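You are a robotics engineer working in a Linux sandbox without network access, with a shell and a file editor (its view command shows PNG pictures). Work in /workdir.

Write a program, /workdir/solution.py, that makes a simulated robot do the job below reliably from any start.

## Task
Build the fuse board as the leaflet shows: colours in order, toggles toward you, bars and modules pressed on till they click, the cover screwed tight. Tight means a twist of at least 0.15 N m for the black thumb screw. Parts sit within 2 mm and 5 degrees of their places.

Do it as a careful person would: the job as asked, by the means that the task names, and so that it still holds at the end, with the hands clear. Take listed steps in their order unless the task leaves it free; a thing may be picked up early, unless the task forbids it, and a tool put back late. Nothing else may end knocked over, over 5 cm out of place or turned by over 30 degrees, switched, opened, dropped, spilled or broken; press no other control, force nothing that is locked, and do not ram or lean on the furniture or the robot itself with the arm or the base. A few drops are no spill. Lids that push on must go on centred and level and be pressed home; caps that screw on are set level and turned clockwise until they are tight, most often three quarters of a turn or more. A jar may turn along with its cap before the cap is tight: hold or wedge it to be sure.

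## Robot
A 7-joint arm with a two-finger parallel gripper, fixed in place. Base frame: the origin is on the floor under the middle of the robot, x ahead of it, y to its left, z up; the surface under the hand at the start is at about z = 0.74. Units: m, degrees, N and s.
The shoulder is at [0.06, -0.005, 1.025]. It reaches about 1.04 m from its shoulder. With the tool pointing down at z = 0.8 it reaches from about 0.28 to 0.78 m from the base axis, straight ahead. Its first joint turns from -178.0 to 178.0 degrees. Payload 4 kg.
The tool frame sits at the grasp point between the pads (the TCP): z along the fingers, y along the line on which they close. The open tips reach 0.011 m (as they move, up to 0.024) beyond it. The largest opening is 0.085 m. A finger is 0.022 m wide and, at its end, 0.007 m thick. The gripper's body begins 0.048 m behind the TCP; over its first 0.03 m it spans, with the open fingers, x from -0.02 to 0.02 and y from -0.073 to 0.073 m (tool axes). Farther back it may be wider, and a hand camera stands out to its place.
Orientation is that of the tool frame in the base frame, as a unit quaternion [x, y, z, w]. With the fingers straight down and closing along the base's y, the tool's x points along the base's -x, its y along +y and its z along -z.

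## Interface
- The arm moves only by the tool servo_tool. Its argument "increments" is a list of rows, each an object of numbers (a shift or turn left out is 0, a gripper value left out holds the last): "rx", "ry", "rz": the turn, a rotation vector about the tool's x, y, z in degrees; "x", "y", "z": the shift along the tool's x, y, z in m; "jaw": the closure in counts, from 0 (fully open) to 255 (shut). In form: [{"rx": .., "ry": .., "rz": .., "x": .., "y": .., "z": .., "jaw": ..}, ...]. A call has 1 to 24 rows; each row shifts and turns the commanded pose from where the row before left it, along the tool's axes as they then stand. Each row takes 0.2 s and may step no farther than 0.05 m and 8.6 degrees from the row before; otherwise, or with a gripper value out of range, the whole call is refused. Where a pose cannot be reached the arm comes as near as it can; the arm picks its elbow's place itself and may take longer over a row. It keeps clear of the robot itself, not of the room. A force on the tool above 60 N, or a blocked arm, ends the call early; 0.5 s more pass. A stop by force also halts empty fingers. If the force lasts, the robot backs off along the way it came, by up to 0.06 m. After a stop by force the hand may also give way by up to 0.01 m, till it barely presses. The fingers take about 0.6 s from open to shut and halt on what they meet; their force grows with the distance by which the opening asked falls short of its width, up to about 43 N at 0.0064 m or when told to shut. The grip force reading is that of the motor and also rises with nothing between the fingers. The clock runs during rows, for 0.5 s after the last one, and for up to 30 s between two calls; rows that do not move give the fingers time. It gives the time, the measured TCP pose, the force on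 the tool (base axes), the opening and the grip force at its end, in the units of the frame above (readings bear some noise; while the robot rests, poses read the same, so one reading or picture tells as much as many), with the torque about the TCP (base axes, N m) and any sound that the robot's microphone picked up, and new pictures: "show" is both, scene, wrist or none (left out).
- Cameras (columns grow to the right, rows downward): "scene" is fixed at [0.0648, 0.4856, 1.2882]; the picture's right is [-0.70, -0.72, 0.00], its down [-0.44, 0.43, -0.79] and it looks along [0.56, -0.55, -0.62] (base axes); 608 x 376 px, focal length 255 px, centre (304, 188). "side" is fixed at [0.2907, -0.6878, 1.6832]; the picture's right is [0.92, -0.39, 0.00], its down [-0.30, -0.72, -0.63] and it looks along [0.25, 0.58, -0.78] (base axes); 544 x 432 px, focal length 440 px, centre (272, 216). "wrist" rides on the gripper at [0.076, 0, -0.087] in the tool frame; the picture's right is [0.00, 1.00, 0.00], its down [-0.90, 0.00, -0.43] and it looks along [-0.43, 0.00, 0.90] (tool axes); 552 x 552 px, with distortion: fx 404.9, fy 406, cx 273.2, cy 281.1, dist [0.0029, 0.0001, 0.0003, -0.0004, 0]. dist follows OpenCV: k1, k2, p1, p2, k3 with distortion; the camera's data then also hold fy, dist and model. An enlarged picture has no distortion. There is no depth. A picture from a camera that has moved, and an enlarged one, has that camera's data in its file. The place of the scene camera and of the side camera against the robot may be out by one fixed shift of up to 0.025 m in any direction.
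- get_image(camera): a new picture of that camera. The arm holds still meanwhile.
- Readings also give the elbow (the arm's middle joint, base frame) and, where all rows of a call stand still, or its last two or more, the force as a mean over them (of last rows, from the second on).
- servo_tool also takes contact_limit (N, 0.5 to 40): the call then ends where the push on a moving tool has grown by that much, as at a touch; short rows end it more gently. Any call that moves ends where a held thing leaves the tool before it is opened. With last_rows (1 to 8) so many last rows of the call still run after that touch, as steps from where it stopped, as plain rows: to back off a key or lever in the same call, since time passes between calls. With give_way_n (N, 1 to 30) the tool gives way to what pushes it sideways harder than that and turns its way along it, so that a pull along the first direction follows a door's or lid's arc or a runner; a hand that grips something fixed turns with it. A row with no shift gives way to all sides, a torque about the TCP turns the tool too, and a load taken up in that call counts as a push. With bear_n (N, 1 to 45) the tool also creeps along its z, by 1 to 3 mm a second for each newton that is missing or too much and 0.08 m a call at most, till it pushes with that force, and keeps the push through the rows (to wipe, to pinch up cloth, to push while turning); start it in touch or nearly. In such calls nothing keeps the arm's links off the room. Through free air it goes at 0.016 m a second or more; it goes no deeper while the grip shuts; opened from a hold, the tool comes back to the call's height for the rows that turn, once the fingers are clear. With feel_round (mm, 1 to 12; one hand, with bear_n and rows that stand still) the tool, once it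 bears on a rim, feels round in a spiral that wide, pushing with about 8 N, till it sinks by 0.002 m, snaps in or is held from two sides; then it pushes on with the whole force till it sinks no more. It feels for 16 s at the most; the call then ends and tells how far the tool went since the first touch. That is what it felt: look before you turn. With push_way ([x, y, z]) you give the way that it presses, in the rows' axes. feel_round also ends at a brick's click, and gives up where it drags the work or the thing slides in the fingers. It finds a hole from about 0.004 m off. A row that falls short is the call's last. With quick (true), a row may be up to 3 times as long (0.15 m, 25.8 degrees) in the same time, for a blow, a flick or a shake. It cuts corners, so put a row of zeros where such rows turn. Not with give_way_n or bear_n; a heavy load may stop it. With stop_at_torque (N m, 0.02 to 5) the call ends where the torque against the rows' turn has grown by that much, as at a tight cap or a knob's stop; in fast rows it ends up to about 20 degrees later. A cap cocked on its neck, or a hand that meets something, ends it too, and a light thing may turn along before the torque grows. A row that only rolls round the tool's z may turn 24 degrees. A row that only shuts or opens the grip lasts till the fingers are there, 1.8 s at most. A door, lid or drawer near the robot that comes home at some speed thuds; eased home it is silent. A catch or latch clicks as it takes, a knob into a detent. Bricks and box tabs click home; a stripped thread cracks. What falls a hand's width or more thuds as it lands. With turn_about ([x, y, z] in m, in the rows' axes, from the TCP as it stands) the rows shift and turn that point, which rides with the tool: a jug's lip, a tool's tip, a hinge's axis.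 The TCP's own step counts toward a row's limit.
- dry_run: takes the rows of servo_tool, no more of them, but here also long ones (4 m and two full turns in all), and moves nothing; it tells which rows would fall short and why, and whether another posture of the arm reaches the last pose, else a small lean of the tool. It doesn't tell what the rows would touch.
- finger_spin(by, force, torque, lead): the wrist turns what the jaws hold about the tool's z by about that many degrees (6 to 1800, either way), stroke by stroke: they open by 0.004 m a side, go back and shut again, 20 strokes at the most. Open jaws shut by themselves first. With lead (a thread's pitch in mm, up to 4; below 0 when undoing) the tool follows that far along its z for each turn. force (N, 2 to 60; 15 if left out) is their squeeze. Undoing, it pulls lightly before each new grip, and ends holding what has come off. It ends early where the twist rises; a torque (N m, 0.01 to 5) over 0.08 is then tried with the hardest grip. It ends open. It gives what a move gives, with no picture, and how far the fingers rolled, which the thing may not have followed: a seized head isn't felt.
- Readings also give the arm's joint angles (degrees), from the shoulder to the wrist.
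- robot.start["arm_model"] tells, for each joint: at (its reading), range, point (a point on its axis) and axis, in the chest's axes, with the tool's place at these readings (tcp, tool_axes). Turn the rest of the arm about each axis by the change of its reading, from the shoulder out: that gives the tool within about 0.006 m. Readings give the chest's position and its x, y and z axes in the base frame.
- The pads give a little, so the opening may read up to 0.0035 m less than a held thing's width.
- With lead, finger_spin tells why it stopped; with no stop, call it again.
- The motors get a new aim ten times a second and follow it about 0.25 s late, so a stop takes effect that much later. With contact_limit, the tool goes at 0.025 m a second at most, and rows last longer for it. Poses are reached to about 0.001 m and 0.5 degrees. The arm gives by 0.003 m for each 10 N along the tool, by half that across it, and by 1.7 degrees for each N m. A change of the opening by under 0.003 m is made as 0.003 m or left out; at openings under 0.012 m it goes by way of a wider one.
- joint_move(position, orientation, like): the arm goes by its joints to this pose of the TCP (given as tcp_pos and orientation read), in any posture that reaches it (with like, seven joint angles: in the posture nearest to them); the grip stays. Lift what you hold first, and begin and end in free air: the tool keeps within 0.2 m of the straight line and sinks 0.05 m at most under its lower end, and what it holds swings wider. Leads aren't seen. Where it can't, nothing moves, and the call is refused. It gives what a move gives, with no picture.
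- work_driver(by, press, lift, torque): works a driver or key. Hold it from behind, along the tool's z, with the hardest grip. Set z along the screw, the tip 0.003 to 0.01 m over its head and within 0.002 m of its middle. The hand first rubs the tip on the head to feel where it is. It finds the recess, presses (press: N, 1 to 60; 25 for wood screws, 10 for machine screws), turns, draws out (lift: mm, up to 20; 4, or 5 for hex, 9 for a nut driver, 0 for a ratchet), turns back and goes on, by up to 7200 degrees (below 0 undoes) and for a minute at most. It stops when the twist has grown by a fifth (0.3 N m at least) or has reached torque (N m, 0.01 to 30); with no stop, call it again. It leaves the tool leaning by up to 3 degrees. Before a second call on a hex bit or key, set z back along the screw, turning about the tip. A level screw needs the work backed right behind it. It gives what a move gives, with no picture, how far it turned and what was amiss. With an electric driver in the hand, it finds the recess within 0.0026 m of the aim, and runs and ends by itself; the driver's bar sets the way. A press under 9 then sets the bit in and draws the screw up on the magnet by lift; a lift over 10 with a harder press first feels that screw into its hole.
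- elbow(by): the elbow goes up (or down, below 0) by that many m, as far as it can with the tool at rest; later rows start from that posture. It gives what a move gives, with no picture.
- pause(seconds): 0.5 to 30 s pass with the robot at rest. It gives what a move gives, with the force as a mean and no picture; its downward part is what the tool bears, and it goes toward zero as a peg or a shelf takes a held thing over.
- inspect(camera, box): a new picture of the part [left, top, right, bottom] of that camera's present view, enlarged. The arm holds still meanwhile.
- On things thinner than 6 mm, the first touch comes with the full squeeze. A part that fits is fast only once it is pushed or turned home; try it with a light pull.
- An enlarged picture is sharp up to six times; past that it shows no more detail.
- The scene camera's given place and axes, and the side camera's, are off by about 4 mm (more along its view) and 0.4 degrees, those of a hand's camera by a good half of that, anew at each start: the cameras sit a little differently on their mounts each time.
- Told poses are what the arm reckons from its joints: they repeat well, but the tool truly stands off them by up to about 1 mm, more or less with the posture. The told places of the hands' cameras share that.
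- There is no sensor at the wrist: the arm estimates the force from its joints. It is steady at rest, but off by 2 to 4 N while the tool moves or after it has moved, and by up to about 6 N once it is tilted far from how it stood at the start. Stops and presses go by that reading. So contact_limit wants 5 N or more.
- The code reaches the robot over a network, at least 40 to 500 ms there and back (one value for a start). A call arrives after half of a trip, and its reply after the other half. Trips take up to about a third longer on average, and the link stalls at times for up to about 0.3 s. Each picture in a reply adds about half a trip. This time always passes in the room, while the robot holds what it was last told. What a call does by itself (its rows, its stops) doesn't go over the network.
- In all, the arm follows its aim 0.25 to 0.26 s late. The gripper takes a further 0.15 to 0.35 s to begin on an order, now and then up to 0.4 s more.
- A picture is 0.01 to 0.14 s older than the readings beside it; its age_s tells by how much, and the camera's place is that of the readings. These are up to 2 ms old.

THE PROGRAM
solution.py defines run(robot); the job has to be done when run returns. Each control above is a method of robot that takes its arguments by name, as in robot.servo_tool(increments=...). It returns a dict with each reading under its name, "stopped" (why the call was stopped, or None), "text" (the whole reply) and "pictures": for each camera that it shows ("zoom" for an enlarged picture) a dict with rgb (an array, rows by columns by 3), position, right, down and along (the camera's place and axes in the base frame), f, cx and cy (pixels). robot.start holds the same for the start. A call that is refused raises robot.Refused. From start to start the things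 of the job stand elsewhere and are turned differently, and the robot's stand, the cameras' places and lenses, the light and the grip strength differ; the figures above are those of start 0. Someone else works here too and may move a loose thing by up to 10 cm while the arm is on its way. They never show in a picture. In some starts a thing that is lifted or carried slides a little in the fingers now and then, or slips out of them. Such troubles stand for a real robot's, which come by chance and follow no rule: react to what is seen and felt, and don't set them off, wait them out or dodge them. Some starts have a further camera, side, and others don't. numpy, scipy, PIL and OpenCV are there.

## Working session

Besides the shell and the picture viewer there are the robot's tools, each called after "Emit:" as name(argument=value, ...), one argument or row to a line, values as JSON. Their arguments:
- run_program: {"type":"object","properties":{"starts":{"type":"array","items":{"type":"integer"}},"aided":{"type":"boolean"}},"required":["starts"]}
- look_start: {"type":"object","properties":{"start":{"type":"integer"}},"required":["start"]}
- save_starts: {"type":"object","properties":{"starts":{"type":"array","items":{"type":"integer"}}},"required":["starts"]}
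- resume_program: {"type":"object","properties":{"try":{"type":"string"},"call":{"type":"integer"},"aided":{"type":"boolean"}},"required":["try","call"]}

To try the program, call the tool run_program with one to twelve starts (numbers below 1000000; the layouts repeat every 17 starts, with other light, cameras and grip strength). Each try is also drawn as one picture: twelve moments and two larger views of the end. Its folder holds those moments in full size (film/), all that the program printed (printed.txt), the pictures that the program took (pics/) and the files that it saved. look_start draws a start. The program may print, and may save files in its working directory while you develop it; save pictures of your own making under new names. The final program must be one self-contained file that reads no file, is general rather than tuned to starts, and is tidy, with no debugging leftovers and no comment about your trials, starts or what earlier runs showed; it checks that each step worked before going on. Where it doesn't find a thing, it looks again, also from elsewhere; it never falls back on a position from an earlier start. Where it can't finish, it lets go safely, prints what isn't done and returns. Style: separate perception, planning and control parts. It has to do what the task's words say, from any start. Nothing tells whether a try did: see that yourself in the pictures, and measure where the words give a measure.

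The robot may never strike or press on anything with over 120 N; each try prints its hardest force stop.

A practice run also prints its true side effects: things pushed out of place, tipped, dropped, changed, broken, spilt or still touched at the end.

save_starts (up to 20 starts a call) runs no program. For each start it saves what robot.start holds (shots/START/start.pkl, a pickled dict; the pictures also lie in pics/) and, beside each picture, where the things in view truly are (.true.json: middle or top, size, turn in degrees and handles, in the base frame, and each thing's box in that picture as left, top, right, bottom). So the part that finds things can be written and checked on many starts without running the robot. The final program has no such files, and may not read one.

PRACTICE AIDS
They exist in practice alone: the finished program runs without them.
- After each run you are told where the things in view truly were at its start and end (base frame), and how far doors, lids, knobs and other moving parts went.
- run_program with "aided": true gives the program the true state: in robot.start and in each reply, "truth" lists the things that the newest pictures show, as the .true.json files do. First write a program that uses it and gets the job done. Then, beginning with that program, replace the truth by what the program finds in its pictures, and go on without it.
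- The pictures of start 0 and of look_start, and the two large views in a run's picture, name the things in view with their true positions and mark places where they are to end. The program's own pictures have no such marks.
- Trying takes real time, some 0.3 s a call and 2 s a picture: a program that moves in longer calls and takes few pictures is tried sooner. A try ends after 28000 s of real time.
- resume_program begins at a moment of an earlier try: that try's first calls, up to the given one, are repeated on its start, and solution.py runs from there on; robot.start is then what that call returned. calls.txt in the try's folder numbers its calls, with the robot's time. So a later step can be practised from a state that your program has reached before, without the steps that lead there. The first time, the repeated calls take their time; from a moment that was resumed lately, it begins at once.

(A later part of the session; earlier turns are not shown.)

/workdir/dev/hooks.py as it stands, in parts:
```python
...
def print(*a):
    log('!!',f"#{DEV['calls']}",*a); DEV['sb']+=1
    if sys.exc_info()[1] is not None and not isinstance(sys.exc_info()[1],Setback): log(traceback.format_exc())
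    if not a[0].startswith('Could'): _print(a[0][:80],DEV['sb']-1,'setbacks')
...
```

```bash
cd /workdir; cat src/g_control.py; sed -n 130,272p src/b_parts.py
```

```text
# ======================================================================================
# Control: the hand and its camera
# ======================================================================================

JAW_STEP = 0.334 * MM
MOST_ROWS = 24
ROW_KEYS = ("x", "y", "z", "rx", "ry", "rz")


class Setback(Exception):
    """Something did not go as planned; the step may be tried again."""


class Refusal(Setback):
    """The robot would not make a move."""


class OutOfReach(Setback):
    """The arm found no way to a pose, though nothing stopped it."""


class Surprise(Setback):
    """Things are not where they were thought to be; the hand may keep what it holds while plans are made afresh."""


class Hand:
    """Moves the tool by poses, and keeps the latest readings."""

    def __init__(self, robot):
        self.robot, self.hold, self.clicks = robot, None, 0
        self._note(robot.start)
        self.aim = self.tool

    def _note(self, reply):
        self.tool = pose(reply["tcp_pos"], Rotation.from_quat(reply["orientation"]).as_matrix())
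        self.opening, self.stopped = reply["gripper_width"], reply.get("stopped")
        self.joints, self.push = reply["joint angles"], reply["wrist_force"][2]
        heard = str(reply.get("heard"))
        self.clicks += ("snap" in heard or "click" in heard) - ("pop" in heard)
        if self.hold:
            self.hold.thing.frame = self.tool @ self.hold.frame

    @property
    def wound_up(self):
        """Whether the wrist is bent back or turned so far that it will soon meet its ends."""
        return self.joints[5] < 0 or abs(self.joints[4]) > 135

    def _call(self, control, **arguments):
        try:
            self._note(control(**arguments))
        except self.robot.Refused as refusal:
            self.aim = self.tool
            raise Refusal(f"the robot refused a move ({refusal})") from refusal
        if self.stopped:
            self.aim = self.tool
        if self.hold and self.opening < self.hold.width - 5.5 * MM:
            self.hold.thing.lose()
            self.hold = None
            raise Setback("it slipped out of the fingers")
        return not self.stopped

    def servo(self, tools, opening=None, **options):
        """Steps through commanded poses; False if the arm was stopped. What is held stays held."""
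        for first in range(0, len(tools), MOST_ROWS):
            rows = []
            for tool in tools[first:first + MOST_ROWS]:
                step = twist(inverse(self.aim) @ tool)
                rows.append(dict(zip(ROW_KEYS, np.r_[step[:3], np.degrees(step[3:])].tolist())))
                self.aim = tool
            if opening is not None and self.hold is None:
                rows[0]["jaw"] = int(np.clip(round((FULL_OPENING - opening) / JAW_STEP), 0, 255))
            if not self._call(self.robot.servo_tool, increments=rows, **options):
                return False
        return True

    def anchor(self):
        """In free air the commanded pose is close to the measured one; True if it was thought to be."""
        distance, angle = gap(self.aim, self.tool)
        if distance > 2 * MM or angle > 1:
            self.aim = self.tool
        return self.aim is not self.tool

    def line(self, goal, step=0.015, **options):
        """Goes straight to a commanded pose."""
        start = self.aim
        change = twist(inverse(start) @ goal)
        count = math.ceil(max(np.linalg.norm(change[:3]) / step, np.linalg.norm(change[3:]) / 0.1, 1e-3))
        return self.servo([start @ untwist(change * (k + 1) / count) for k in range(count)], **options)

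    def lower(self, distance, limit, step=0.004):
        """Goes down until something pushes back; True if nothing did."""
        return self.line(raised(self.aim, -distance), step, contact_limit=limit)

    def bear(self, force, rows=8, **options):
        """Pushes straight down with a force."""
        self.servo([self.aim] * rows, bear_n=force, push_way=(-self.tool[2, :3]).tolist(), **options)
        self.aim = self.tool

    def nudge_down(self, force):
        """Pushes down in small steps up to a force, but not on after a click or once the fingers slide."""
        height, clicks = self.tool[2, 3], self.clicks
        for _ in range(9):
            moved = self.servo([raised(self.aim, -2 * MM)])
            if not moved or self.push > force or self.clicks > clicks or height - self.tool[2, 3] > 1.8 * MM:
                break
        self.aim = self.tool

    def steer(self, goal, way, stages, limit=8.0, point=(0, 0, 0)):
        """Goes along a direction to a goal in stages. Each takes out some of the error that the last one
        left at a point of the tool."""
        left = way * (way @ (self.tool - goal)[:3, 3])
        mark, shift, swing = self.aim, np.zeros(3), np.zeros(3)
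        for k in range(1, stages + 1):
            shift += 0.6 * (carry(mark, point) - carry(self.tool, point))
            swing += 0.3 * twist(inverse(self.tool) @ mark)[3:]
            mark = pose(left * (1 - k / stages)) @ goal
            if not self.line(pose(shift) @ mark @ untwist(np.r_[0, 0, 0, swing]), 0.004, contact_limit=limit):
                return False
        return True

    def follow(self, corners, opening=None, pace=1.0):
        """Travels by way of the corners of a route; False if it did not get to the last one."""
        starts = [self.aim] + corners[:-1]
        tools = np.concatenate([sweep(a, b, 0.034 * pace, 7.5 * pace, eased=True) for a, b in zip(starts, corners)])
        if not self.servo(tools, opening):
            return False
        if not self.anchor() and gap(self.tool, corners[-1])[0] < 0.02:
            self.line(corners[-1], 0.008)
            self.anchor()
        distance, angle = gap(self.tool, corners[-1])
        return distance < 4 * MM and angle < 2.5

    def jump(self, goal, joints):
        """Goes by the joints, which also sets the arm's posture; False if the robot found no way."""
        self.aim = goal
        with contextlib.suppress(Refusal):
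            return self._call(self.robot.joint_move, position=goal[:3, 3].tolist(), like=joints.tolist(),
                              orientation=Rotation.from_matrix(goal[:3, :3]).as_quat().tolist())
        return False

    def roll(self, angle, **options):
        """Turns about the tool's axis."""
        count = max(1, math.ceil(abs(angle) / 23))
        return self.servo([self.aim @ turned(Z, angle * (k + 1) / count) for k in range(count)], **options)

    def twist_tight(self, angle, torque):
        """Turns what is between the fingers by an angle at most; True if it held against the torque."""
        self._call(self.robot.finger_spin, by=float(angle), force=20, torque=torque, lead=THREAD_PITCH / MM)
        self.aim = self.tool
        return "torque asked" in str(self.stopped)

    def set_opening(self, opening):
        self.servo([self.aim], opening)


class Camera:
    """Takes enlarged pictures with the hand's camera, and corrects its told place."""

    def __init__(self, hand):
        self.hand, self.correction, self.gains = hand, np.eye(4), 1.0
        self.lens = hand.robot.start["pictures"]["wrist"]
        self.told_mount, self.mounts = inverse(hand.tool) @ self.told(self.lens), []

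    @staticmethod
    def told(data):
        left, _, right = np.linalg.svd(np.c_[data["right"], data["down"], data["along"]])
        return pose(data["position"], left @ right)

    @property
    def mount(self):
        return self.told_mount @ self.correction

    def snap(self, target=None, radius=None):
        """A picture of the whole view, or of so much of it as shows a sphere round the target."""
        size = len(self.lens["rgb"])
        middle, half = np.full(2, size / 2), size // 2
        if target is not None:
            local = carry(inverse(self.hand.tool @ self.mount), target)
            middle = local[:2] / max(local[2], 0.02) * self.lens["f"] + (self.lens["cx"], self.lens["cy"])
            half = int(np.clip(radius / max(local[2], 0.02) * self.lens["f"], size / 10, size // 2))
        left, top = (int(value) for value in np.clip(middle - half, 0, size - 2 * half))
        box = [left, top, left + 2 * half, top + 2 * half]
        data = self.hand.robot.inspect(camera="wrist", box=box)["pictures"]["zoom"]
        told = self.told(data)
        self.mounts.append(twist(inverse(self.hand.tool) @ told))
        self.told_mount = untwist(np.median(self.mounts[:15], 0))
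        centre, tool = (data["cx"] - 0.5, data["cy"] - 0.5), told @ inverse(self.told_mount)
        return Picture(np.ascontiguousarray(data["rgb"]), told @ self.correction, data["f"], centre, tool,
                       self.hand.opening, self.gains)
        solids += fence(s * 64, -47.8, 41.8, 9.7, 6, (9, 17.5), "wood")
    return Shape(solids, 4 * MM)


def leaflet_shape():
    slices = [(z, z * 0.33) for z in np.linspace(0, 295, 7)]
    return Shape([prism([(y0, z0), (200 - y0, z0), (y1, z1), (200 - y1, z1)], 0, (-212.5, 212.5), "white")
                  for (z0, y0), (z1, y1) in zip(slices, slices[1:])], 6 * MM)


class Kind:
    """A sort of thing: its shape, the colour of its marked faces and the turns that leave it alike."""

    def __init__(self, name, shape, colour=None, symmetry=1):
        self.name, self.shape, self.colour = name, shape, colour
        self.symmetries = [turned(Z, 360 * k / symmetry) for k in range(symmetry)]
        self.round = symmetry > 2

    def nearest(self, frame, other):
        """Of the poses that look like `frame`, the one turned least from `other`."""
        return max((frame @ s for s in self.symmetries), key=lambda f: np.sum(f[:3, :3] * other[:3, :3]))

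    def gap(self, a, b):
        distance = gap(a, b, self.shape.middle)[0]
        return distance, angle_between(a[:3, 2], b[:3, 2]) if self.round else gap(self.nearest(a, b), b)[1]


class Thing:
    """One thing on the table, with its last known pose and the doubt about that, in metres.

    Once it has a seat, it moves with the seat's base, and its `place` is its pose on that."""

    def __init__(self, kind, frame=None):
        self.kind, self.shape, self.place = kind, kind.shape, frame
        self.seat = self.last_seen = None
        self.doubt = 2 * MM

    @property
    def frame(self):
        base = np.eye(4) if self.seat is None else self.seat.base.frame
        return None if base is None or self.place is None else base @ self.place

    @frame.setter
    def frame(self, frame):
        self.place = frame if self.seat is None else inverse(self.seat.base.frame) @ frame

    @property
    def middle(self):
        return carry(self.frame, self.shape.middle)

    @property
    def boxes(self):
        """What has to be kept clear of. A loose screw topples at a touch and rolls away, so it gets a wide berth."""
        return self.shape.boxes.at(self.frame).grown(5 * MM if self.kind is SCREW and self.seat is None else 0)

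    def adjust(self, frame, about, error):
        """Moves the thing along the table toward a measured pose, as far as the error of that merits."""
        gain = self.doubt ** 2 / (self.doubt ** 2 + error ** 2)
        step = twist(inverse(about) @ frame @ inverse(self.frame) @ about) * (1, 1, 0, 0, 0, 1)
        self.frame = squared(about @ untwist(gain * step) @ inverse(about) @ self.frame)
        self.doubt *= math.sqrt(1 - gain)

    def settle(self, seat, place):
        self.seat, self.place = seat, place

    def lose(self):
        self.last_seen = self.middle
        self.seat = self.place = None


CASE = Kind("case", case_shape())
COVER = Kind("cover", cover_shape())
MODULE_TRAY = Kind("module tray", module_tray_shape())
COVER_TRAY = Kind("cover tray", cover_tray_shape())
LEAFLET = Kind("leaflet", leaflet_shape())
ONE_POLE, TWO_POLE, BAR = module_shape(1), module_shape(2), bar_shape()
BARS = [Kind(colour + " bar", BAR, colour, symmetry=2) for colour in ("blue", "green")]
MODULES = [Kind("red isolator", TWO_POLE, "red"), Kind("teal leakage module", TWO_POLE, "teal")] + [
    Kind(colour + " breaker", ONE_POLE, colour) for colour in ("black", "yellow", "blue", "orange", "purple", "green")]
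BLANK = Kind("blank", Shape(housing(8.8, 27, "grey", (1.45, 1.45))), symmetry=2)
ENTRY = Kind("cable entry", entry_shape(), symmetry=2)
COMB = Kind("comb", comb_shape(), symmetry=2)
SCREW = Kind("thumb screw", screw_shape(), symmetry=24)
SPOT = Kind("spot", Shape([block(125, 125, (0, 60), "anything")], 0.1))


@functools.lru_cache(maxsize=2)
def assembly(base, *parts):
    """A thing and the parts seated in it, as one kind."""
    solids = list(base.shape.solids)
    for part in parts:
        solids += [Solid(carry(part.place, s.corners) / MM, part.kind.colour if s.colour == "own" else s.colour,
                         s.paint) for s in part.shape.solids]
    return Kind(base.kind.name, Shape(solids, base.shape.spacing)) if parts else base.kind


class Seat:
    """Where a part belongs on another thing, and how it goes in.

    Its heights over home are given in mm: the part passes other things from `depth` on, has to be
    well aimed from `gate` on, and slides freely to below `catch`. There a push of `force` clicks it
    home, or its thread keeps it standing `proud`. `upright` is how much it matters that the hand stands straight."""

    def __init__(self, base, kind, place, depth, catch, gate=None, force=0, proud=0, upright=0.5):
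        self.base, self.kind, self.place, self.force, self.upright = base, kind, shift_mm(*place), force, upright
        self.depth, self.gate, self.catch, self.proud = depth * MM, (gate or depth) * MM, catch * MM, proud * MM
        self.in_row = kind in MODULES or kind is BLANK

    @property
    def frame(self):
        return self.base.frame @ self.place

    def holds(self, place):
        """Whether a part at this pose on the base sits right. A screw only has to stand in its hole."""
        offset = (place - self.place)[:3, 3]
        if self.kind is SCREW:
            return np.linalg.norm(offset[:2]) < 2.2 * MM and offset[2] < self.catch + MM
        distance, angle = self.kind.gap(place, self.place)
        return distance < 2 * MM and angle < 5

    def twins(self):
        """The poses in which the part looks right here, in the frame of the base."""
        return [self.place @ twin for twin in self.kind.symmetries[::3 if self.kind.round else 1]]


def leaflet_seats(case):
    """The seats in the case, in the leaflet's order."""
    seats = [Seat(case, kind, (x, 49, 33), 8, 4.8, force=26) for kind, x in zip(BARS, (-56, 56))]
    seats += [Seat(case, ENTRY, (x, 82.5, 27.8), 26.2, 3.5, upright=4) for x in NOTCH_X]
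    left = -108
    for kind in MODULES + [BLANK] * 2:
        width = PITCH * (2 if kind.shape is TWO_POLE else 1)
        seats.append(Seat(case, kind, (left + width / 2, RAIL_Y, 24.5), 70, 8.5, gate=7, force=28, upright=6))
        left += width
    seats += [Seat(case, COMB, (9, RAIL_Y - 32.7, 66.5), 8.5, 4.5, force=24, upright=6),
              Seat(case, COVER, (0, 0, WALL_Z), 48, 3, gate=7)]
    return seats + [Seat(case, SCREW, (s * POST_X, RAIL_Y, WALL_Z + 36.6), 13.3, 8.2, proud=5, upright=1.5)
                    for s in SIDES]


def comb_stand(module_tray):
    """The slot in the tray that holds the comb upright."""
    return Seat(module_tray, COMB, (-56, -86, 18), 7, 4)
```

Emit:
run_program(
  starts=[159,160,161,162,163,164,165,166,167,168],
)

```text
start 159: the program ran to its end; ended at 1989 s after 1070 calls; force stops 0; side effects: none; picture: runs/032_start159/film.png
truly, at the start (base frame, m): fuse board case middle [0.586, -0.113, 0.784], turned 6.0 degrees; black cable entry middle [0.601, -0.253, 0.762], turned 22.0 degrees; black cable entry middle [0.604, -0.351, 0.762], turned -90.0 degrees; black cable entry middle [0.604, -0.415, 0.762], turned -90.0 degrees; black cable entry middle [0.604, -0.479, 0.762], turned -90.0 degrees; white fuse board cover middle [0.734, -0.383, 0.776], turned -90.0 degrees; red isolator module middle [0.768, 0.348, 0.789], turned -90.0 degrees; teal leakage module middle [0.768, 0.274, 0.789], turned -90.0 degrees; black breaker module middle [0.654, 0.313, 0.789], turned -90.0 degrees; yellow breaker module middle [0.654, 0.172, 0.789], turned -90.0 degrees; blue breaker module middle [0.654, 0.219, 0.789], turned -90.0 degrees; orange breaker module middle [0.654, 0.125, 0.789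], turned -90.0 degrees; purple breaker module middle [0.654, 0.36, 0.789], turned -90.0 degrees; green breaker module middle [0.654, 0.266, 0.789], turned -90.0 degrees; grey blank module middle [0.768, 0.206, 0.785], turned -90.0 degrees; grey blank module middle [0.808, 0.083, 0.755], turned -84.0 degrees
truly, at the end (base frame, m): fuse board case middle [0.499, -0.07, 0.784], turned -90.0 degrees; black cable entry middle [0.582, 0.019, 0.781], turned 90.0 degrees; black cable entry middle [0.582, -0.16, 0.781], turned -90.0 degrees; black cable entry middle [0.582, -0.04, 0.781], turned 90.0 degrees; black cable entry middle [0.582, -0.1, 0.781], turned 90.0 degrees; white fuse board cover middle [0.499, -0.07, 0.821], turned -90.0 degrees; red isolator module middle [0.477, 0.02, 0.804], turned -90.0 degrees; teal leakage module middle [0.477, -0.016, 0.804], turned -90.0 degrees; black breaker module middle [0.477, -0.043, 0.804], turned -90.0 degrees; yellow breaker module middle [0.477, -0.061, 0.804], turned -90.0 degrees; blue breaker module middle [0.477, -0.079, 0.804], turned -90.0 degrees; orange breaker module middle [0.477, -0.097, 0.804], turned -90.0 degrees; purple breaker module middle [0.477, -0.115, 0.804], turned -90.0 degrees; green breaker module middle [0.477, -0.133, 0.804], turned -90.0 degrees; grey blank module middle [0.477, -0.151, 0.8], turned -90.0 degrees; grey blank module middle [0.477, -0.169, 0.8], turned 90.0 degrees
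Could not fit the teal leakage module yet: it slid in the fingers.
Could not fit the purple breaker yet: it slid in the fingers.
solution.py:849: RuntimeWarning: overflow encountered in multiply
  maps.append(np.minimum(distance * 4, 255).astype(np.uint8).ravel())
Could not fit the thumb screw yet: it is not where it was.
The fuse board is built.

start 160: the program ran to its end; ended at 1988 s after 1092 calls; force stops 0; side effects: none; picture: runs/032_start160/film.png
truly, at the start (base frame, m): fuse board case middle [0.566, -0.025, 0.784], turned 13.0 degrees; black cable entry middle [0.583, -0.198, 0.762], turned -119.0 degrees; black cable entry middle [0.604, -0.301, 0.762], turned -90.0 degrees; black cable entry middle [0.604, -0.365, 0.762], turned -90.0 degrees; black cable entry middle [0.621, -0.465, 0.762], turned 36.0 degrees; white fuse board cover middle [0.734, -0.333, 0.776], turned -90.0 degrees; red isolator module middle [0.802, 0.429, 0.764], turned 89.0 degrees; teal leakage module middle [0.761, 0.299, 0.789], turned -91.0 degrees; black breaker module middle [0.647, 0.339, 0.789], turned -91.0 degrees; yellow breaker module middle [0.646, 0.198, 0.789], turned -91.0 degrees; blue breaker module middle [0.646, 0.245, 0.789], turned -91.0 degrees; orange breaker module middle [0.645, 0.151, 0.789], turned -91.0 degrees; purple breaker module middle [0.648, 0.386, 0.789], turned -91.0 degrees; green breaker module middle [0.647, 0.292, 0.789], turned -91.0 degrees; grey blank module middle [0.799, 0.14, 0.758], turned -38.0 degrees; grey blank module middle [0.759, 0.175, 0.785], turned -91.0 degrees
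truly, at the end (base frame, m): fuse board case middle [0.46, -0.03, 0.784], turned -90.0 degrees; black cable entry middle [0.543, 0.06, 0.781], turned -90.0 degrees; black cable entry middle [0.543, 0.0, 0.781], turned 90.0 degrees; black cable entry middle [0.543, -0.06, 0.781], turned 90.0 degrees; black cable entry middle [0.543, -0.12, 0.781], turned 90.0 degrees; white fuse board cover middle [0.46, -0.03, 0.821], turned -90.0 degrees; red isolator module middle [0.438, 0.06, 0.804], turned -90.0 degrees; teal leakage module middle [0.438, 0.024, 0.803], turned -90.0 degrees; black breaker module middle [0.438, -0.003, 0.804], turned -90.0 degrees; yellow breaker module middle [0.438, -0.021, 0.804], turned -90.0 degrees; blue breaker module middle [0.438, -0.039, 0.804], turned -90.0 degrees; orange breaker module middle [0.438, -0.057, 0.804], turned -90.0 degrees; purple breaker module middle [0.438, -0.075, 0.804], turned -90.0 degrees; green breaker module middle [0.438, -0.093, 0.804], turned -90.0 degrees; grey blank module middle [0.438, -0.129, 0.8], turned 90.0 degrees; grey blank module middle [0.438, -0.111, 0.799], turned -90.0 degrees
Could not fit the green bar yet: it slipped out of the fingers.
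Could not fit the green bar yet: it slipped out of the fingers.
Could not fit the purple breaker yet: it slid in the fingers.
The fuse board is built.

start 161: the program ran to its end; ended at 1854 s after 985 calls; force stops 0; side effects: none; picture: runs/032_start161/film.png
truly, at the start (base frame, m): fuse board case middle [0.605, -0.02, 0.784], turned -90.0 degrees; black cable entry middle [0.554, -0.237, 0.762], turned -90.0 degrees; black cable entry middle [0.554, -0.301, 0.762], turned -90.0 degrees; black cable entry middle [0.554, -0.365, 0.762], turned -90.0 degrees; black cable entry middle [0.554, -0.429, 0.762], turned -90.0 degrees; white fuse board cover middle [0.684, -0.333, 0.776], turned -90.0 degrees; red isolator module middle [0.718, 0.398, 0.789], turned -90.0 degrees; teal leakage module middle [0.718, 0.324, 0.789], turned -90.0 degrees; black breaker module middle [0.604, 0.363, 0.789], turned -90.0 degrees; yellow breaker module middle [0.604, 0.222, 0.789], turned -90.0 degrees; blue breaker module middle [0.604, 0.269, 0.789], turned -90.0 degrees; orange breaker module middle [0.604, 0.175, 0.789], turned -90.0 degrees; purple breaker module middle [0.604, 0.41, 0.789], turned -90.0 degrees; green breaker module middle [0.604, 0.316, 0.789], turned -90.0 degrees; grey blank module middle [0.712, 0.148, 0.758], turned -90.0 degrees; grey blank module middle [0.768, 0.255, 0.758], turned 4.0 degrees
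truly, at the end (base frame, m): fuse board case middle [0.508, -0.019, 0.784], turned -90.0 degrees; black cable entry middle [0.591, 0.072, 0.781], turned -90.0 degrees; black cable entry middle [0.591, -0.108, 0.781], turned -90.0 degrees; black cable entry middle [0.591, 0.011, 0.781], turned 90.0 degrees; black cable entry middle [0.59, -0.049, 0.781], turned 91.0 degrees; white fuse board cover middle [0.509, -0.019, 0.821], turned -90.0 degrees; red isolator module middle [0.486, 0.072, 0.803], turned -90.0 degrees; teal leakage module middle [0.486, 0.036, 0.804], turned -90.0 degrees; black breaker module middle [0.486, 0.008, 0.804], turned -90.0 degrees; yellow breaker module middle [0.486, -0.01, 0.804], turned -90.0 degrees; blue breaker module middle [0.486, -0.027, 0.804], turned -90.0 degrees; orange breaker module middle [0.486, -0.045, 0.804], turned -90.0 degrees; purple breaker module middle [0.487, -0.063, 0.804], turned -90.0 degrees; green breaker module middle [0.487, -0.081, 0.804], turned -90.0 degrees; grey blank module middle [0.486, -0.099, 0.8], turned -90.0 degrees; grey blank module middle [0.486, -0.117, 0.799], turned 90.0 degrees
Could not fit the blank yet: it slid in the fingers.
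The fuse board is built.

start 162: the program ran to its end; ended at 2127 s after 1205 calls; force stops 0; side effects: none; picture: runs/032_start162/film.png
truly, at the start (base frame, m): fuse board case middle [0.619, 0.019, 0.784], turned -1.0 degrees; black cable entry middle [0.633, -0.158, 0.753], turned -22.0 degrees; black cable entry middle [0.518, -0.345, 0.762], turned 27.0 degrees; black cable entry middle [0.566, -0.368, 0.762], turned -88.0 degrees; black cable entry middle [0.57, -0.469, 0.762], turned 85.0 degrees; white fuse board cover middle [0.695, -0.333, 0.776], turned -88.0 degrees; red isolator module middle [0.784, 0.399, 0.764], turned 0.0 degrees; teal leakage module middle [0.718, 0.324, 0.789], turned -90.0 degrees; black breaker module middle [0.604, 0.363, 0.789], turned -90.0 degrees; yellow breaker module middle [0.604, 0.222, 0.789], turned -90.0 degrees; blue breaker module middle [0.604, 0.269, 0.789], turned -90.0 degrees; orange breaker module middle [0.604, 0.175, 0.789], turned -90.0 degrees; purple breaker module middle [0.604, 0.41, 0.789], turned -90.0 degrees; green breaker module middle [0.604, 0.316, 0.789], turned -90.0 degrees; grey blank module middle [0.718, 0.256, 0.785], turned -90.0 degrees; grey blank module middle [0.757, 0.166, 0.758], turned -23.0 degrees
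truly, at the end (base frame, m): fuse board case middle [0.522, -0.029, 0.784], turned -89.0 degrees; black cable entry middle [0.605, -0.118, 0.781], turned -89.0 degrees; black cable entry middle [0.603, 0.062, 0.781], turned 90.0 degrees; black cable entry middle [0.604, 0.002, 0.781], turned -89.0 degrees; black cable entry middle [0.605, -0.058, 0.781], turned -89.0 degrees; white fuse board cover middle [0.522, -0.029, 0.821], turned -90.0 degrees; red isolator module middle [0.499, 0.061, 0.804], turned -89.0 degrees; teal leakage module middle [0.499, 0.026, 0.804], turned -89.0 degrees; black breaker module middle [0.5, -0.002, 0.803], turned -89.0 degrees; yellow breaker module middle [0.5, -0.02, 0.804], turned -89.0 degrees; blue breaker module middle [0.5, -0.038, 0.804], turned -89.0 degrees; orange breaker module middle [0.5, -0.056, 0.804], turned -89.0 degrees; purple breaker module middle [0.5, -0.074, 0.803], turned -89.0 degrees; green breaker module middle [0.501, -0.092, 0.804], turned -89.0 degrees; grey blank module middle [0.5, -0.11, 0.8], turned -90.0 degrees; grey blank module middle [0.501, -0.128, 0.8], turned 90.0 degrees
Could not fit the cable entry yet: it slipped out of the fingers.
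Could not fit the red isolator yet: it slipped out of the fingers.
Could not fit the yellow breaker yet: it slid in the fingers.
Could not fit the purple breaker yet: it slipped out of the fingers.
Could not fit the cover yet: it slid in the fingers.
The fuse board is built.

start 163: the program ran to its end; ended at 2163 s after 1209 calls; force stops 0; side effects: none; picture: runs/032_start163/film.png
truly, at the start (base frame, m): fuse board case middle [0.497, -0.124, 0.784], turned 167.0 degrees; black cable entry middle [0.504, -0.337, 0.762], turned -90.0 degrees; black cable entry middle [0.477, -0.464, 0.762], turned 72.0 degrees; black cable entry middle [0.498, -0.299, 0.762], turned 176.0 degrees; black cable entry middle [0.487, -0.593, 0.753], turned 141.0 degrees; white fuse board cover middle [0.634, -0.433, 0.776], turned -90.0 degrees; red isolator module middle [0.744, 0.348, 0.762], turned 50.0 degrees; teal leakage module middle [0.668, 0.224, 0.789], turned -90.0 degrees; black breaker module middle [0.554, 0.263, 0.789], turned -90.0 degrees; yellow breaker module middle [0.554, 0.122, 0.789], turned -90.0 degrees; blue breaker module middle [0.554, 0.169, 0.789], turned -90.0 degrees; orange breaker module middle [0.554, 0.075, 0.789], turned -90.0 degrees; purple breaker module middle [0.554, 0.31, 0.789], turned -90.0 degrees; green breaker module middle [0.554, 0.216, 0.789], turned -90.0 degrees; grey blank module middle [0.668, 0.156, 0.785], turned -90.0 degrees; grey blank module middle [0.717, 0.07, 0.758], turned 19.0 degrees
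truly, at the end (base frame, m): fuse board case middle [0.538, -0.12, 0.784], turned -90.0 degrees; black cable entry middle [0.621, -0.209, 0.781], turned 91.0 degrees; black cable entry middle [0.62, -0.029, 0.781], turned 91.0 degrees; black cable entry middle [0.621, -0.149, 0.781], turned -90.0 degrees; black cable entry middle [0.62, -0.09, 0.781], turned -90.0 degrees; white fuse board cover middle [0.538, -0.121, 0.821], turned -90.0 degrees; red isolator module middle [0.516, -0.03, 0.804], turned -90.0 degrees; teal leakage module middle [0.516, -0.066, 0.803], turned -90.0 degrees; black breaker module middle [0.516, -0.093, 0.803], turned -90.0 degrees; yellow breaker module middle [0.516, -0.111, 0.803], turned -90.0 degrees; blue breaker module middle [0.517, -0.129, 0.804], turned -90.0 degrees; orange breaker module middle [0.517, -0.147, 0.804], turned -90.0 degrees; purple breaker module middle [0.517, -0.165, 0.803], turned -90.0 degrees; green breaker module middle [0.517, -0.183, 0.804], turned -90.0 degrees; grey blank module middle [0.517, -0.202, 0.799], turned -90.0 degrees; grey blank module middle [0.517, -0.219, 0.799], turned 90.0 degrees
Could not fit the blue bar yet: it slipped out of the fingers.
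Could not fit the blue bar yet: it slipped out of the fingers.
Could not fit the green bar yet: it slipped out of the fingers.
Could not fit the cable entry yet: it slid in the fingers.
Could not fit the green breaker yet: it slid in the fingers.
Could not fit the cover yet: it slid in the fingers.
The fuse board is built.

start 164: the program ran to its end; ended at 2080 s after 1156 calls; force stops 0; side effects: none; picture: runs/032_start164/film.png
truly, at the start (base frame, m): fuse board case middle [0.633, -0.071, 0.784], turned -158.0 degrees; black cable entry middle [0.625, -0.305, 0.762], turned 94.0 degrees; black cable entry middle [0.604, -0.351, 0.762], turned -90.0 degrees; black cable entry middle [0.604, -0.415, 0.762], turned -90.0 degrees; black cable entry middle [0.604, -0.479, 0.762], turned -90.0 degrees; white fuse board cover middle [0.734, -0.383, 0.776], turned -90.0 degrees; red isolator module middle [0.838, 0.347, 0.763], turned 0.0 degrees; teal leakage module middle [0.768, 0.274, 0.789], turned -90.0 degrees; black breaker module middle [0.654, 0.313, 0.789], turned -90.0 degrees; yellow breaker module middle [0.654, 0.172, 0.789], turned -90.0 degrees; blue breaker module middle [0.654, 0.219, 0.789], turned -90.0 degrees; orange breaker module middle [0.654, 0.125, 0.789], turned -90.0 degrees; purple breaker module middle [0.654, 0.36, 0.789], turned -90.0 degrees; green breaker module middle [0.654, 0.266, 0.789], turned -90.0 degrees; grey blank module middle [0.768, 0.206, 0.785], turned -90.0 degrees; grey blank module middle [0.819, 0.142, 0.758], turned -4.0 degrees
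truly, at the end (base frame, m): fuse board case middle [0.518, -0.079, 0.784], turned -90.0 degrees; black cable entry middle [0.601, -0.169, 0.781], turned -90.0 degrees; black cable entry middle [0.6, -0.109, 0.781], turned -90.0 degrees; black cable entry middle [0.6, -0.049, 0.781], turned -90.0 degrees; black cable entry middle [0.6, 0.011, 0.781], turned -90.0 degrees; white fuse board cover middle [0.518, -0.08, 0.821], turned -90.0 degrees; red isolator module middle [0.496, 0.011, 0.804], turned -90.0 degrees; teal leakage module middle [0.496, -0.025, 0.803], turned -90.0 degrees; black breaker module middle [0.496, -0.052, 0.803], turned -90.0 degrees; yellow breaker module middle [0.496, -0.07, 0.804], turned -90.0 degrees; blue breaker module middle [0.496, -0.088, 0.803], turned -90.0 degrees; orange breaker module middle [0.496, -0.106, 0.803], turned -90.0 degrees; purple breaker module middle [0.496, -0.124, 0.804], turned -90.0 degrees; green breaker module middle [0.497, -0.142, 0.804], turned -90.0 degrees; grey blank module middle [0.496, -0.16, 0.799], turned -90.0 degrees; grey blank module middle [0.496, -0.178, 0.8], turned -90.0 degrees
The fuse board is built.

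start 165: the program ran to its end; ended at 2111 s after 1068 calls; force stops 0; side effects: none; picture: runs/032_start165/film.png
truly, at the start (base frame, m): fuse board case middle [0.609, -0.144, 0.784], turned -5.0 degrees; black cable entry middle [0.554, -0.337, 0.762], turned -90.0 degrees; black cable entry middle [0.554, -0.401, 0.762], turned -90.0 degrees; black cable entry middle [0.554, -0.465, 0.762], turned -90.0 degrees; black cable entry middle [0.554, -0.529, 0.762], turned -90.0 degrees; white fuse board cover middle [0.684, -0.433, 0.776], turned -90.0 degrees; red isolator module middle [0.718, 0.298, 0.789], turned -90.0 degrees; teal leakage module middle [0.718, 0.224, 0.789], turned -90.0 degrees; black breaker module middle [0.604, 0.263, 0.789], turned -90.0 degrees; yellow breaker module middle [0.604, 0.122, 0.789], turned -90.0 degrees; blue breaker module middle [0.604, 0.169, 0.789], turned -90.0 degrees; orange breaker module middle [0.604, 0.075, 0.789], turned -90.0 degrees; purple breaker module middle [0.604, 0.31, 0.789], turned -90.0 degrees; green breaker module middle [0.604, 0.216, 0.789], turned -90.0 degrees; grey blank module middle [0.775, 0.166, 0.757], turned 0.0 degrees; grey blank module middle [0.718, 0.1, 0.785], turned -90.0 degrees
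truly, at the end (base frame, m): fuse board case middle [0.51, -0.129, 0.784], turned -90.0 degrees; black cable entry middle [0.592, -0.04, 0.781], turned 90.0 degrees; black cable entry middle [0.592, -0.1, 0.781], turned 90.0 degrees; black cable entry middle [0.592, -0.22, 0.781], turned -91.0 degrees; black cable entry middle [0.592, -0.16, 0.781], turned 90.0 degrees; white fuse board cover middle [0.51, -0.129, 0.821], turned -91.0 degrees; red isolator module middle [0.488, -0.039, 0.803], turned -90.0 degrees; teal leakage module middle [0.488, -0.075, 0.803], turned -90.0 degrees; black breaker module middle [0.488, -0.102, 0.803], turned -90.0 degrees; yellow breaker module middle [0.488, -0.12, 0.804], turned -90.0 degrees; blue breaker module middle [0.488, -0.138, 0.804], turned -90.0 degrees; orange breaker module middle [0.488, -0.156, 0.804], turned -90.0 degrees; purple breaker module middle [0.488, -0.174, 0.803], turned -90.0 degrees; green breaker module middle [0.488, -0.192, 0.804], turned -90.0 degrees; grey blank module middle [0.487, -0.228, 0.799], turned -90.0 degrees; grey blank module middle [0.487, -0.209, 0.8], turned 90.0 degrees
Could not fit the green bar yet: it slipped out of the fingers.
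Could not fit the yellow breaker yet: it slid in the fingers.
Could not fit the blank yet: it is not where it was.
The fuse board is built.

start 166: the program ran to its end; ended at 2036 s after 1067 calls; force stops 0; side effects: none; picture: runs/032_start166/film.png
truly, at the start (base frame, m): fuse board case middle [0.524, -0.011, 0.784], turned -180.0 degrees; black cable entry middle [0.503, -0.153, 0.753], turned 115.0 degrees; black cable entry middle [0.554, -0.301, 0.762], turned -90.0 degrees; black cable entry middle [0.554, -0.365, 0.762], turned -90.0 degrees; black cable entry middle [0.56, -0.465, 0.762], turned -146.0 degrees; white fuse board cover middle [0.684, -0.333, 0.776], turned -90.0 degrees; red isolator module middle [0.718, 0.398, 0.789], turned -90.0 degrees; teal leakage module middle [0.787, 0.255, 0.764], turned 0.0 degrees; black breaker module middle [0.604, 0.363, 0.789], turned -90.0 degrees; yellow breaker module middle [0.604, 0.222, 0.789], turned -90.0 degrees; blue breaker module middle [0.604, 0.269, 0.789], turned -90.0 degrees; orange breaker module middle [0.604, 0.175, 0.789], turned -90.0 degrees; purple breaker module middle [0.604, 0.41, 0.789], turned -90.0 degrees; green breaker module middle [0.604, 0.316, 0.789], turned -90.0 degrees; grey blank module middle [0.698, 0.142, 0.756], turned -90.0 degrees; grey blank module middle [0.718, 0.2, 0.785], turned -90.0 degrees
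truly, at the end (base frame, m): fuse board case middle [0.498, -0.028, 0.784], turned -90.0 degrees; black cable entry middle [0.58, 0.062, 0.781], turned 90.0 degrees; black cable entry middle [0.58, 0.002, 0.781], turned -90.0 degrees; black cable entry middle [0.581, -0.057, 0.781], turned 90.0 degrees; black cable entry middle [0.58, -0.117, 0.781], turned -90.0 degrees; white fuse board cover middle [0.498, -0.028, 0.821], turned -90.0 degrees; red isolator module middle [0.475, 0.062, 0.804], turned -90.0 degrees; teal leakage module middle [0.475, 0.027, 0.804], turned -90.0 degrees; black breaker module middle [0.476, -0.001, 0.804], turned -90.0 degrees; yellow breaker module middle [0.476, -0.019, 0.804], turned -90.0 degrees; blue breaker module middle [0.476, -0.037, 0.803], turned -90.0 degrees; orange breaker module middle [0.476, -0.055, 0.804], turned -90.0 degrees; purple breaker module middle [0.476, -0.073, 0.804], turned -90.0 degrees; green breaker module middle [0.476, -0.091, 0.804], turned -90.0 degrees; grey blank module middle [0.476, -0.126, 0.8], turned -90.0 degrees; grey blank module middle [0.476, -0.109, 0.799], turned -90.0 degrees
The fuse board is built.

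start 167: the program ran to its end; ended at 1884 s after 1020 calls; force stops 0; side effects: none; picture: runs/032_start167/film.png
truly, at the start (base frame, m): fuse board case middle [0.515, -0.16, 0.784], turned -90.0 degrees; black cable entry middle [0.507, -0.387, 0.762], turned -91.0 degrees; black cable entry middle [0.643, -0.3, 0.753], turned 50.0 degrees; black cable entry middle [0.505, -0.515, 0.762], turned -91.0 degrees; black cable entry middle [0.52, -0.619, 0.762], turned -68.0 degrees; white fuse board cover middle [0.635, -0.485, 0.776], turned -91.0 degrees; red isolator module middle [0.668, 0.248, 0.789], turned -90.0 degrees; teal leakage module middle [0.668, 0.174, 0.789], turned -90.0 degrees; black breaker module middle [0.554, 0.213, 0.789], turned -90.0 degrees; yellow breaker module middle [0.554, 0.072, 0.789], turned -90.0 degrees; blue breaker module middle [0.554, 0.119, 0.789], turned -90.0 degrees; orange breaker module middle [0.554, 0.025, 0.789], turned -90.0 degrees; purple breaker module middle [0.554, 0.26, 0.789], turned -90.0 degrees; green breaker module middle [0.554, 0.166, 0.789], turned -90.0 degrees; grey blank module middle [0.683, 0.292, 0.779], turned 102.0 degrees; grey blank module middle [0.734, 0.083, 0.755], turned 0.0 degrees
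truly, at the end (base frame, m): fuse board case middle [0.515, -0.16, 0.784], turned -89.0 degrees; black cable entry middle [0.598, -0.129, 0.781], turned 91.0 degrees; black cable entry middle [0.599, -0.249, 0.781], turned -89.0 degrees; black cable entry middle [0.597, -0.069, 0.781], turned 90.0 degrees; black cable entry middle [0.598, -0.189, 0.781], turned -89.0 degrees; white fuse board cover middle [0.515, -0.16, 0.821], turned -89.0 degrees; red isolator module middle [0.492, -0.069, 0.803], turned -89.0 degrees; teal leakage module middle [0.492, -0.105, 0.804], turned -89.0 degrees; black breaker module middle [0.493, -0.133, 0.804], turned -89.0 degrees; yellow breaker module middle [0.493, -0.151, 0.804], turned -89.0 degrees; blue breaker module middle [0.493, -0.169, 0.804], turned -89.0 degrees; orange breaker module middle [0.494, -0.186, 0.804], turned -89.0 degrees; purple breaker module middle [0.494, -0.204, 0.804], turned -89.0 degrees; green breaker module middle [0.494, -0.222, 0.804], turned -89.0 degrees; grey blank module middle [0.494, -0.242, 0.8], turned -89.0 degrees; grey blank module middle [0.494, -0.259, 0.799], turned -89.0 degrees
The fuse board is built.

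start 168: the program ran to its end; ended at 2331 s after 1150 calls; force stops 0; side effects: none; picture: runs/032_start168/film.png
truly, at the start (base frame, m): fuse board case middle [0.472, -0.026, 0.784], turned -180.0 degrees; black cable entry middle [0.492, -0.177, 0.758], turned -111.0 degrees; black cable entry middle [0.518, -0.301, 0.762], turned -87.0 degrees; black cable entry middle [0.509, -0.365, 0.762], turned -92.0 degrees; black cable entry middle [0.528, -0.501, 0.747], turned 37.0 degrees; white fuse board cover middle [0.64, -0.337, 0.776], turned -92.0 degrees; red isolator module middle [0.706, 0.409, 0.788], turned 177.0 degrees; teal leakage module middle [0.668, 0.324, 0.789], turned -90.0 degrees; black breaker module middle [0.554, 0.363, 0.789], turned -90.0 degrees; yellow breaker module middle [0.554, 0.222, 0.789], turned -90.0 degrees; blue breaker module middle [0.554, 0.269, 0.789], turned -90.0 degrees; orange breaker module middle [0.554, 0.175, 0.789], turned -90.0 degrees; purple breaker module middle [0.554, 0.41, 0.789], turned -90.0 degrees; green breaker module middle [0.554, 0.316, 0.789], turned -90.0 degrees; grey blank module middle [0.707, 0.151, 0.758], turned -53.0 degrees; grey blank module middle [0.636, 0.177, 0.784], turned -178.0 degrees
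truly, at the end (base frame, m): fuse board case middle [0.519, -0.029, 0.784], turned -90.0 degrees; black cable entry middle [0.601, 0.001, 0.781], turned 90.0 degrees; black cable entry middle [0.602, -0.059, 0.781], turned 90.0 degrees; black cable entry middle [0.601, 0.061, 0.781], turned -90.0 degrees; black cable entry middle [0.601, -0.119, 0.781], turned -90.0 degrees; white fuse board cover middle [0.519, -0.029, 0.821], turned -90.0 degrees; red isolator module middle [0.497, 0.061, 0.803], turned -90.0 degrees; teal leakage module middle [0.497, 0.025, 0.804], turned -90.0 degrees; black breaker module middle [0.497, -0.002, 0.804], turned -90.0 degrees; yellow breaker module middle [0.497, -0.02, 0.804], turned -90.0 degrees; blue breaker module middle [0.497, -0.038, 0.804], turned -90.0 degrees; orange breaker module middle [0.497, -0.056, 0.804], turned -90.0 degrees; purple breaker module middle [0.497, -0.074, 0.804], turned -90.0 degrees; green breaker module middle [0.498, -0.092, 0.804], turned -90.0 degrees; grey blank module middle [0.497, -0.127, 0.799], turned -90.0 degrees; grey blank module middle [0.497, -0.11, 0.799], turned -90.0 degrees
Could not fit the purple breaker yet: it slipped out of the fingers.
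Could not fit the comb yet: it slid in the fingers.
The fuse board is built.
```

```bash
cd /workdir; cp solution.py /tmp/solution_032.py; ls runs/032_start159 runs/032_start159/film; tail -12 runs/032_start159/calls.txt | cut -c1-260; for d in runs/032_*; do echo $d spin $(grep -c finger_spin $d/calls.txt) torque $(grep -ci "torque asked" $d/calls.txt) $(du -sh $d | cut -f1); done; df -h /workdir | tail -1; sed -n 838,852p solution.py
```

```text
runs/032_start159:
calls.txt
film
film.png
pics
printed.txt
solution.py

runs/032_start159/film:
00_0s.png
01_84s.png
02_127s.png
03_212s.png
04_336s.png
05_467s.png
06_718s.png
07_936s.png
08_1158s.png
09_1434s.png
10_1676s.png
11_1989s.png
1059 1962.2 s servo_tool
1060 1963.6 s servo_tool
1061 1965.1 s servo_tool
1062 1966.2 s servo_tool
1063 1967.1 s servo_tool
1064 1978.8 s finger_spin
1065 1980.3 s servo_tool
1066 1981.7 s servo_tool
1067 1983.9 s servo_tool
1068 1984.0 s inspect
1069 1988.8 s servo_tool
1070 1988.9 s inspect
runs/032_start159 spin 2 torque 0 92M
runs/032_start160 spin 2 torque 0 104M
runs/032_start161 spin 2 torque 0 89M
runs/032_start162 spin 2 torque 0 88M
runs/032_start163 spin 2 torque 0 117M
runs/032_start164 spin 2 torque 0 88M
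runs/032_start165 spin 2 torque 0 86M
runs/032_start166 spin 4 torque 0 106M
runs/032_start167 spin 2 torque 0 80M
runs/032_start168 spin 2 torque 0 95M
/dev/vda        252G   19G   63G  24% /
    def edge_distances(self):
        """For each direction of an edge, the distance to the nearest one, in quarters of a cell."""
        toned = cv2.LUT(self.small, TONE.astype(np.uint8))
        dx, dy = (cv2.Sobel(toned, cv2.CV_16S, *order) for order in ((1, 0), (0, 1)))
        edges = cv2.Canny(dx, dy, 40, 80, L2gradient=True) > 0
        dx, dy = dx.astype(np.float32), dy.astype(np.float32)
        direction = np.arctan2(2 * (dx * dy).sum(-1), (dx * dx - dy * dy).sum(-1)) / 2 * EDGE_BINS / math.pi
        maps = []
        for k in range(EDGE_BINS):
            alike = abs((direction - k + EDGE_BINS / 2) % EDGE_BINS - EDGE_BINS / 2) < 0.9
            distance = cv2.distanceTransform((~(edges & alike)).astype(np.uint8), cv2.DIST_L2, 3)
            maps.append(np.minimum(distance * 4, 255).astype(np.uint8).ravel())
        return np.array(maps)
```

View /workdir/runs/032_start159/film.png

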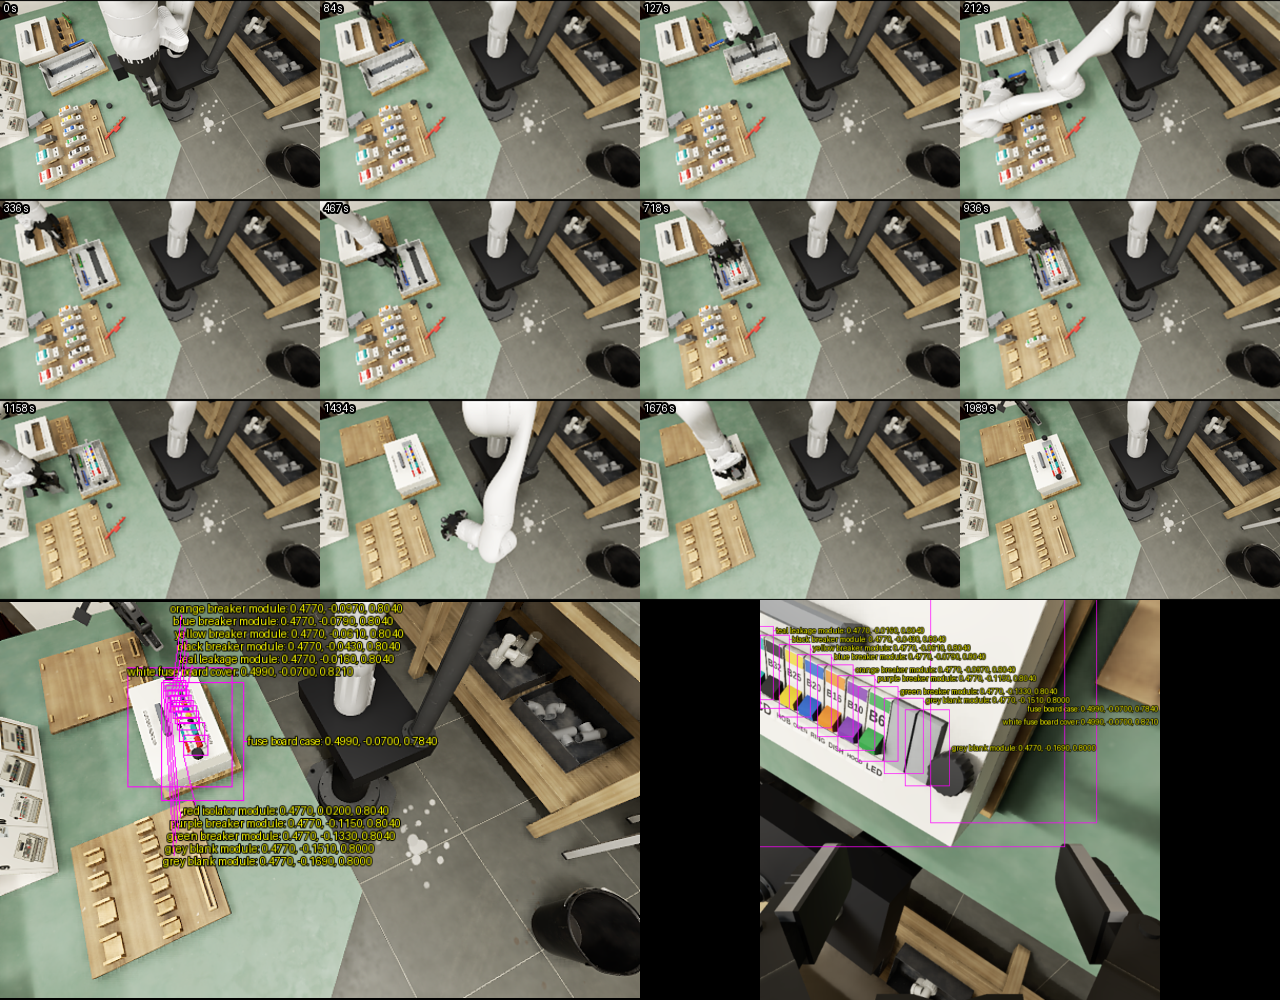

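```bash
cd /workdir; ls runs/032_start159/pics | tail -6; cat > dev/endpics.py <<'EOF'
import sys,glob,cv2,numpy as np,re,json
rows=[]
for d in sorted(glob.glob(f'/workdir/runs/{sys.argv[1]}_start*')):
    calls=[l.split() for l in open(d+'/calls.txt') if l[0].isdigit()]
    insp=[int(c[0]) for c in calls if c[-1]=='inspect']; spins=[int(c[0]) for c in calls if c[-1]=='finger_spin']
    pics=sorted(glob.glob(d+'/pics/*zoom*.png'),key=lambda f:int(re.findall(r'\d+',f.split('/')[-1])[0]))
    off=len(pics)-len(insp)
    first=min(i for i,n in enumerate(insp) if n>spins[0])+off
    ims=[cv2.resize(cv2.imread(pics[k]),(250,250),interpolation=cv2.INTER_AREA) for k in (first,len(pics)-2)]
    cv2.putText(ims[0],d.split('start')[-1],(4,20),0,.7,(0,0,255),2); rows.append(np.vstack(ims)); print(d,len(pics),len(insp),spins)
cv2.imwrite('/workdir/v/ends.png',np.vstack([np.hstack(rows[:5]),np.hstack(rows[5:10])]))
EOF
python dev/endpics.py 032
```

```text
880_zoom.json
880_zoom.png
882_zoom.json
882_zoom.png
884_zoom.json
884_zoom.png
/workdir/runs/032_start159 214 214 [1000, 1064]
/workdir/runs/032_start160 212 212 [1022, 1086]
/workdir/runs/032_start161 186 186 [915, 979]
/workdir/runs/032_start162 243 243 [1135, 1199]
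/workdir/runs/032_start163 248 248 [1129, 1203]
/workdir/runs/032_start164 223 223 [1081, 1150]
/workdir/runs/032_start165 208 208 [988, 1062]
/workdir/runs/032_start166 211 211 [856, 969, 997, 1061]
/workdir/runs/032_start167 191 191 [949, 1014]
/workdir/runs/032_start168 221 221 [1065, 1144]
```

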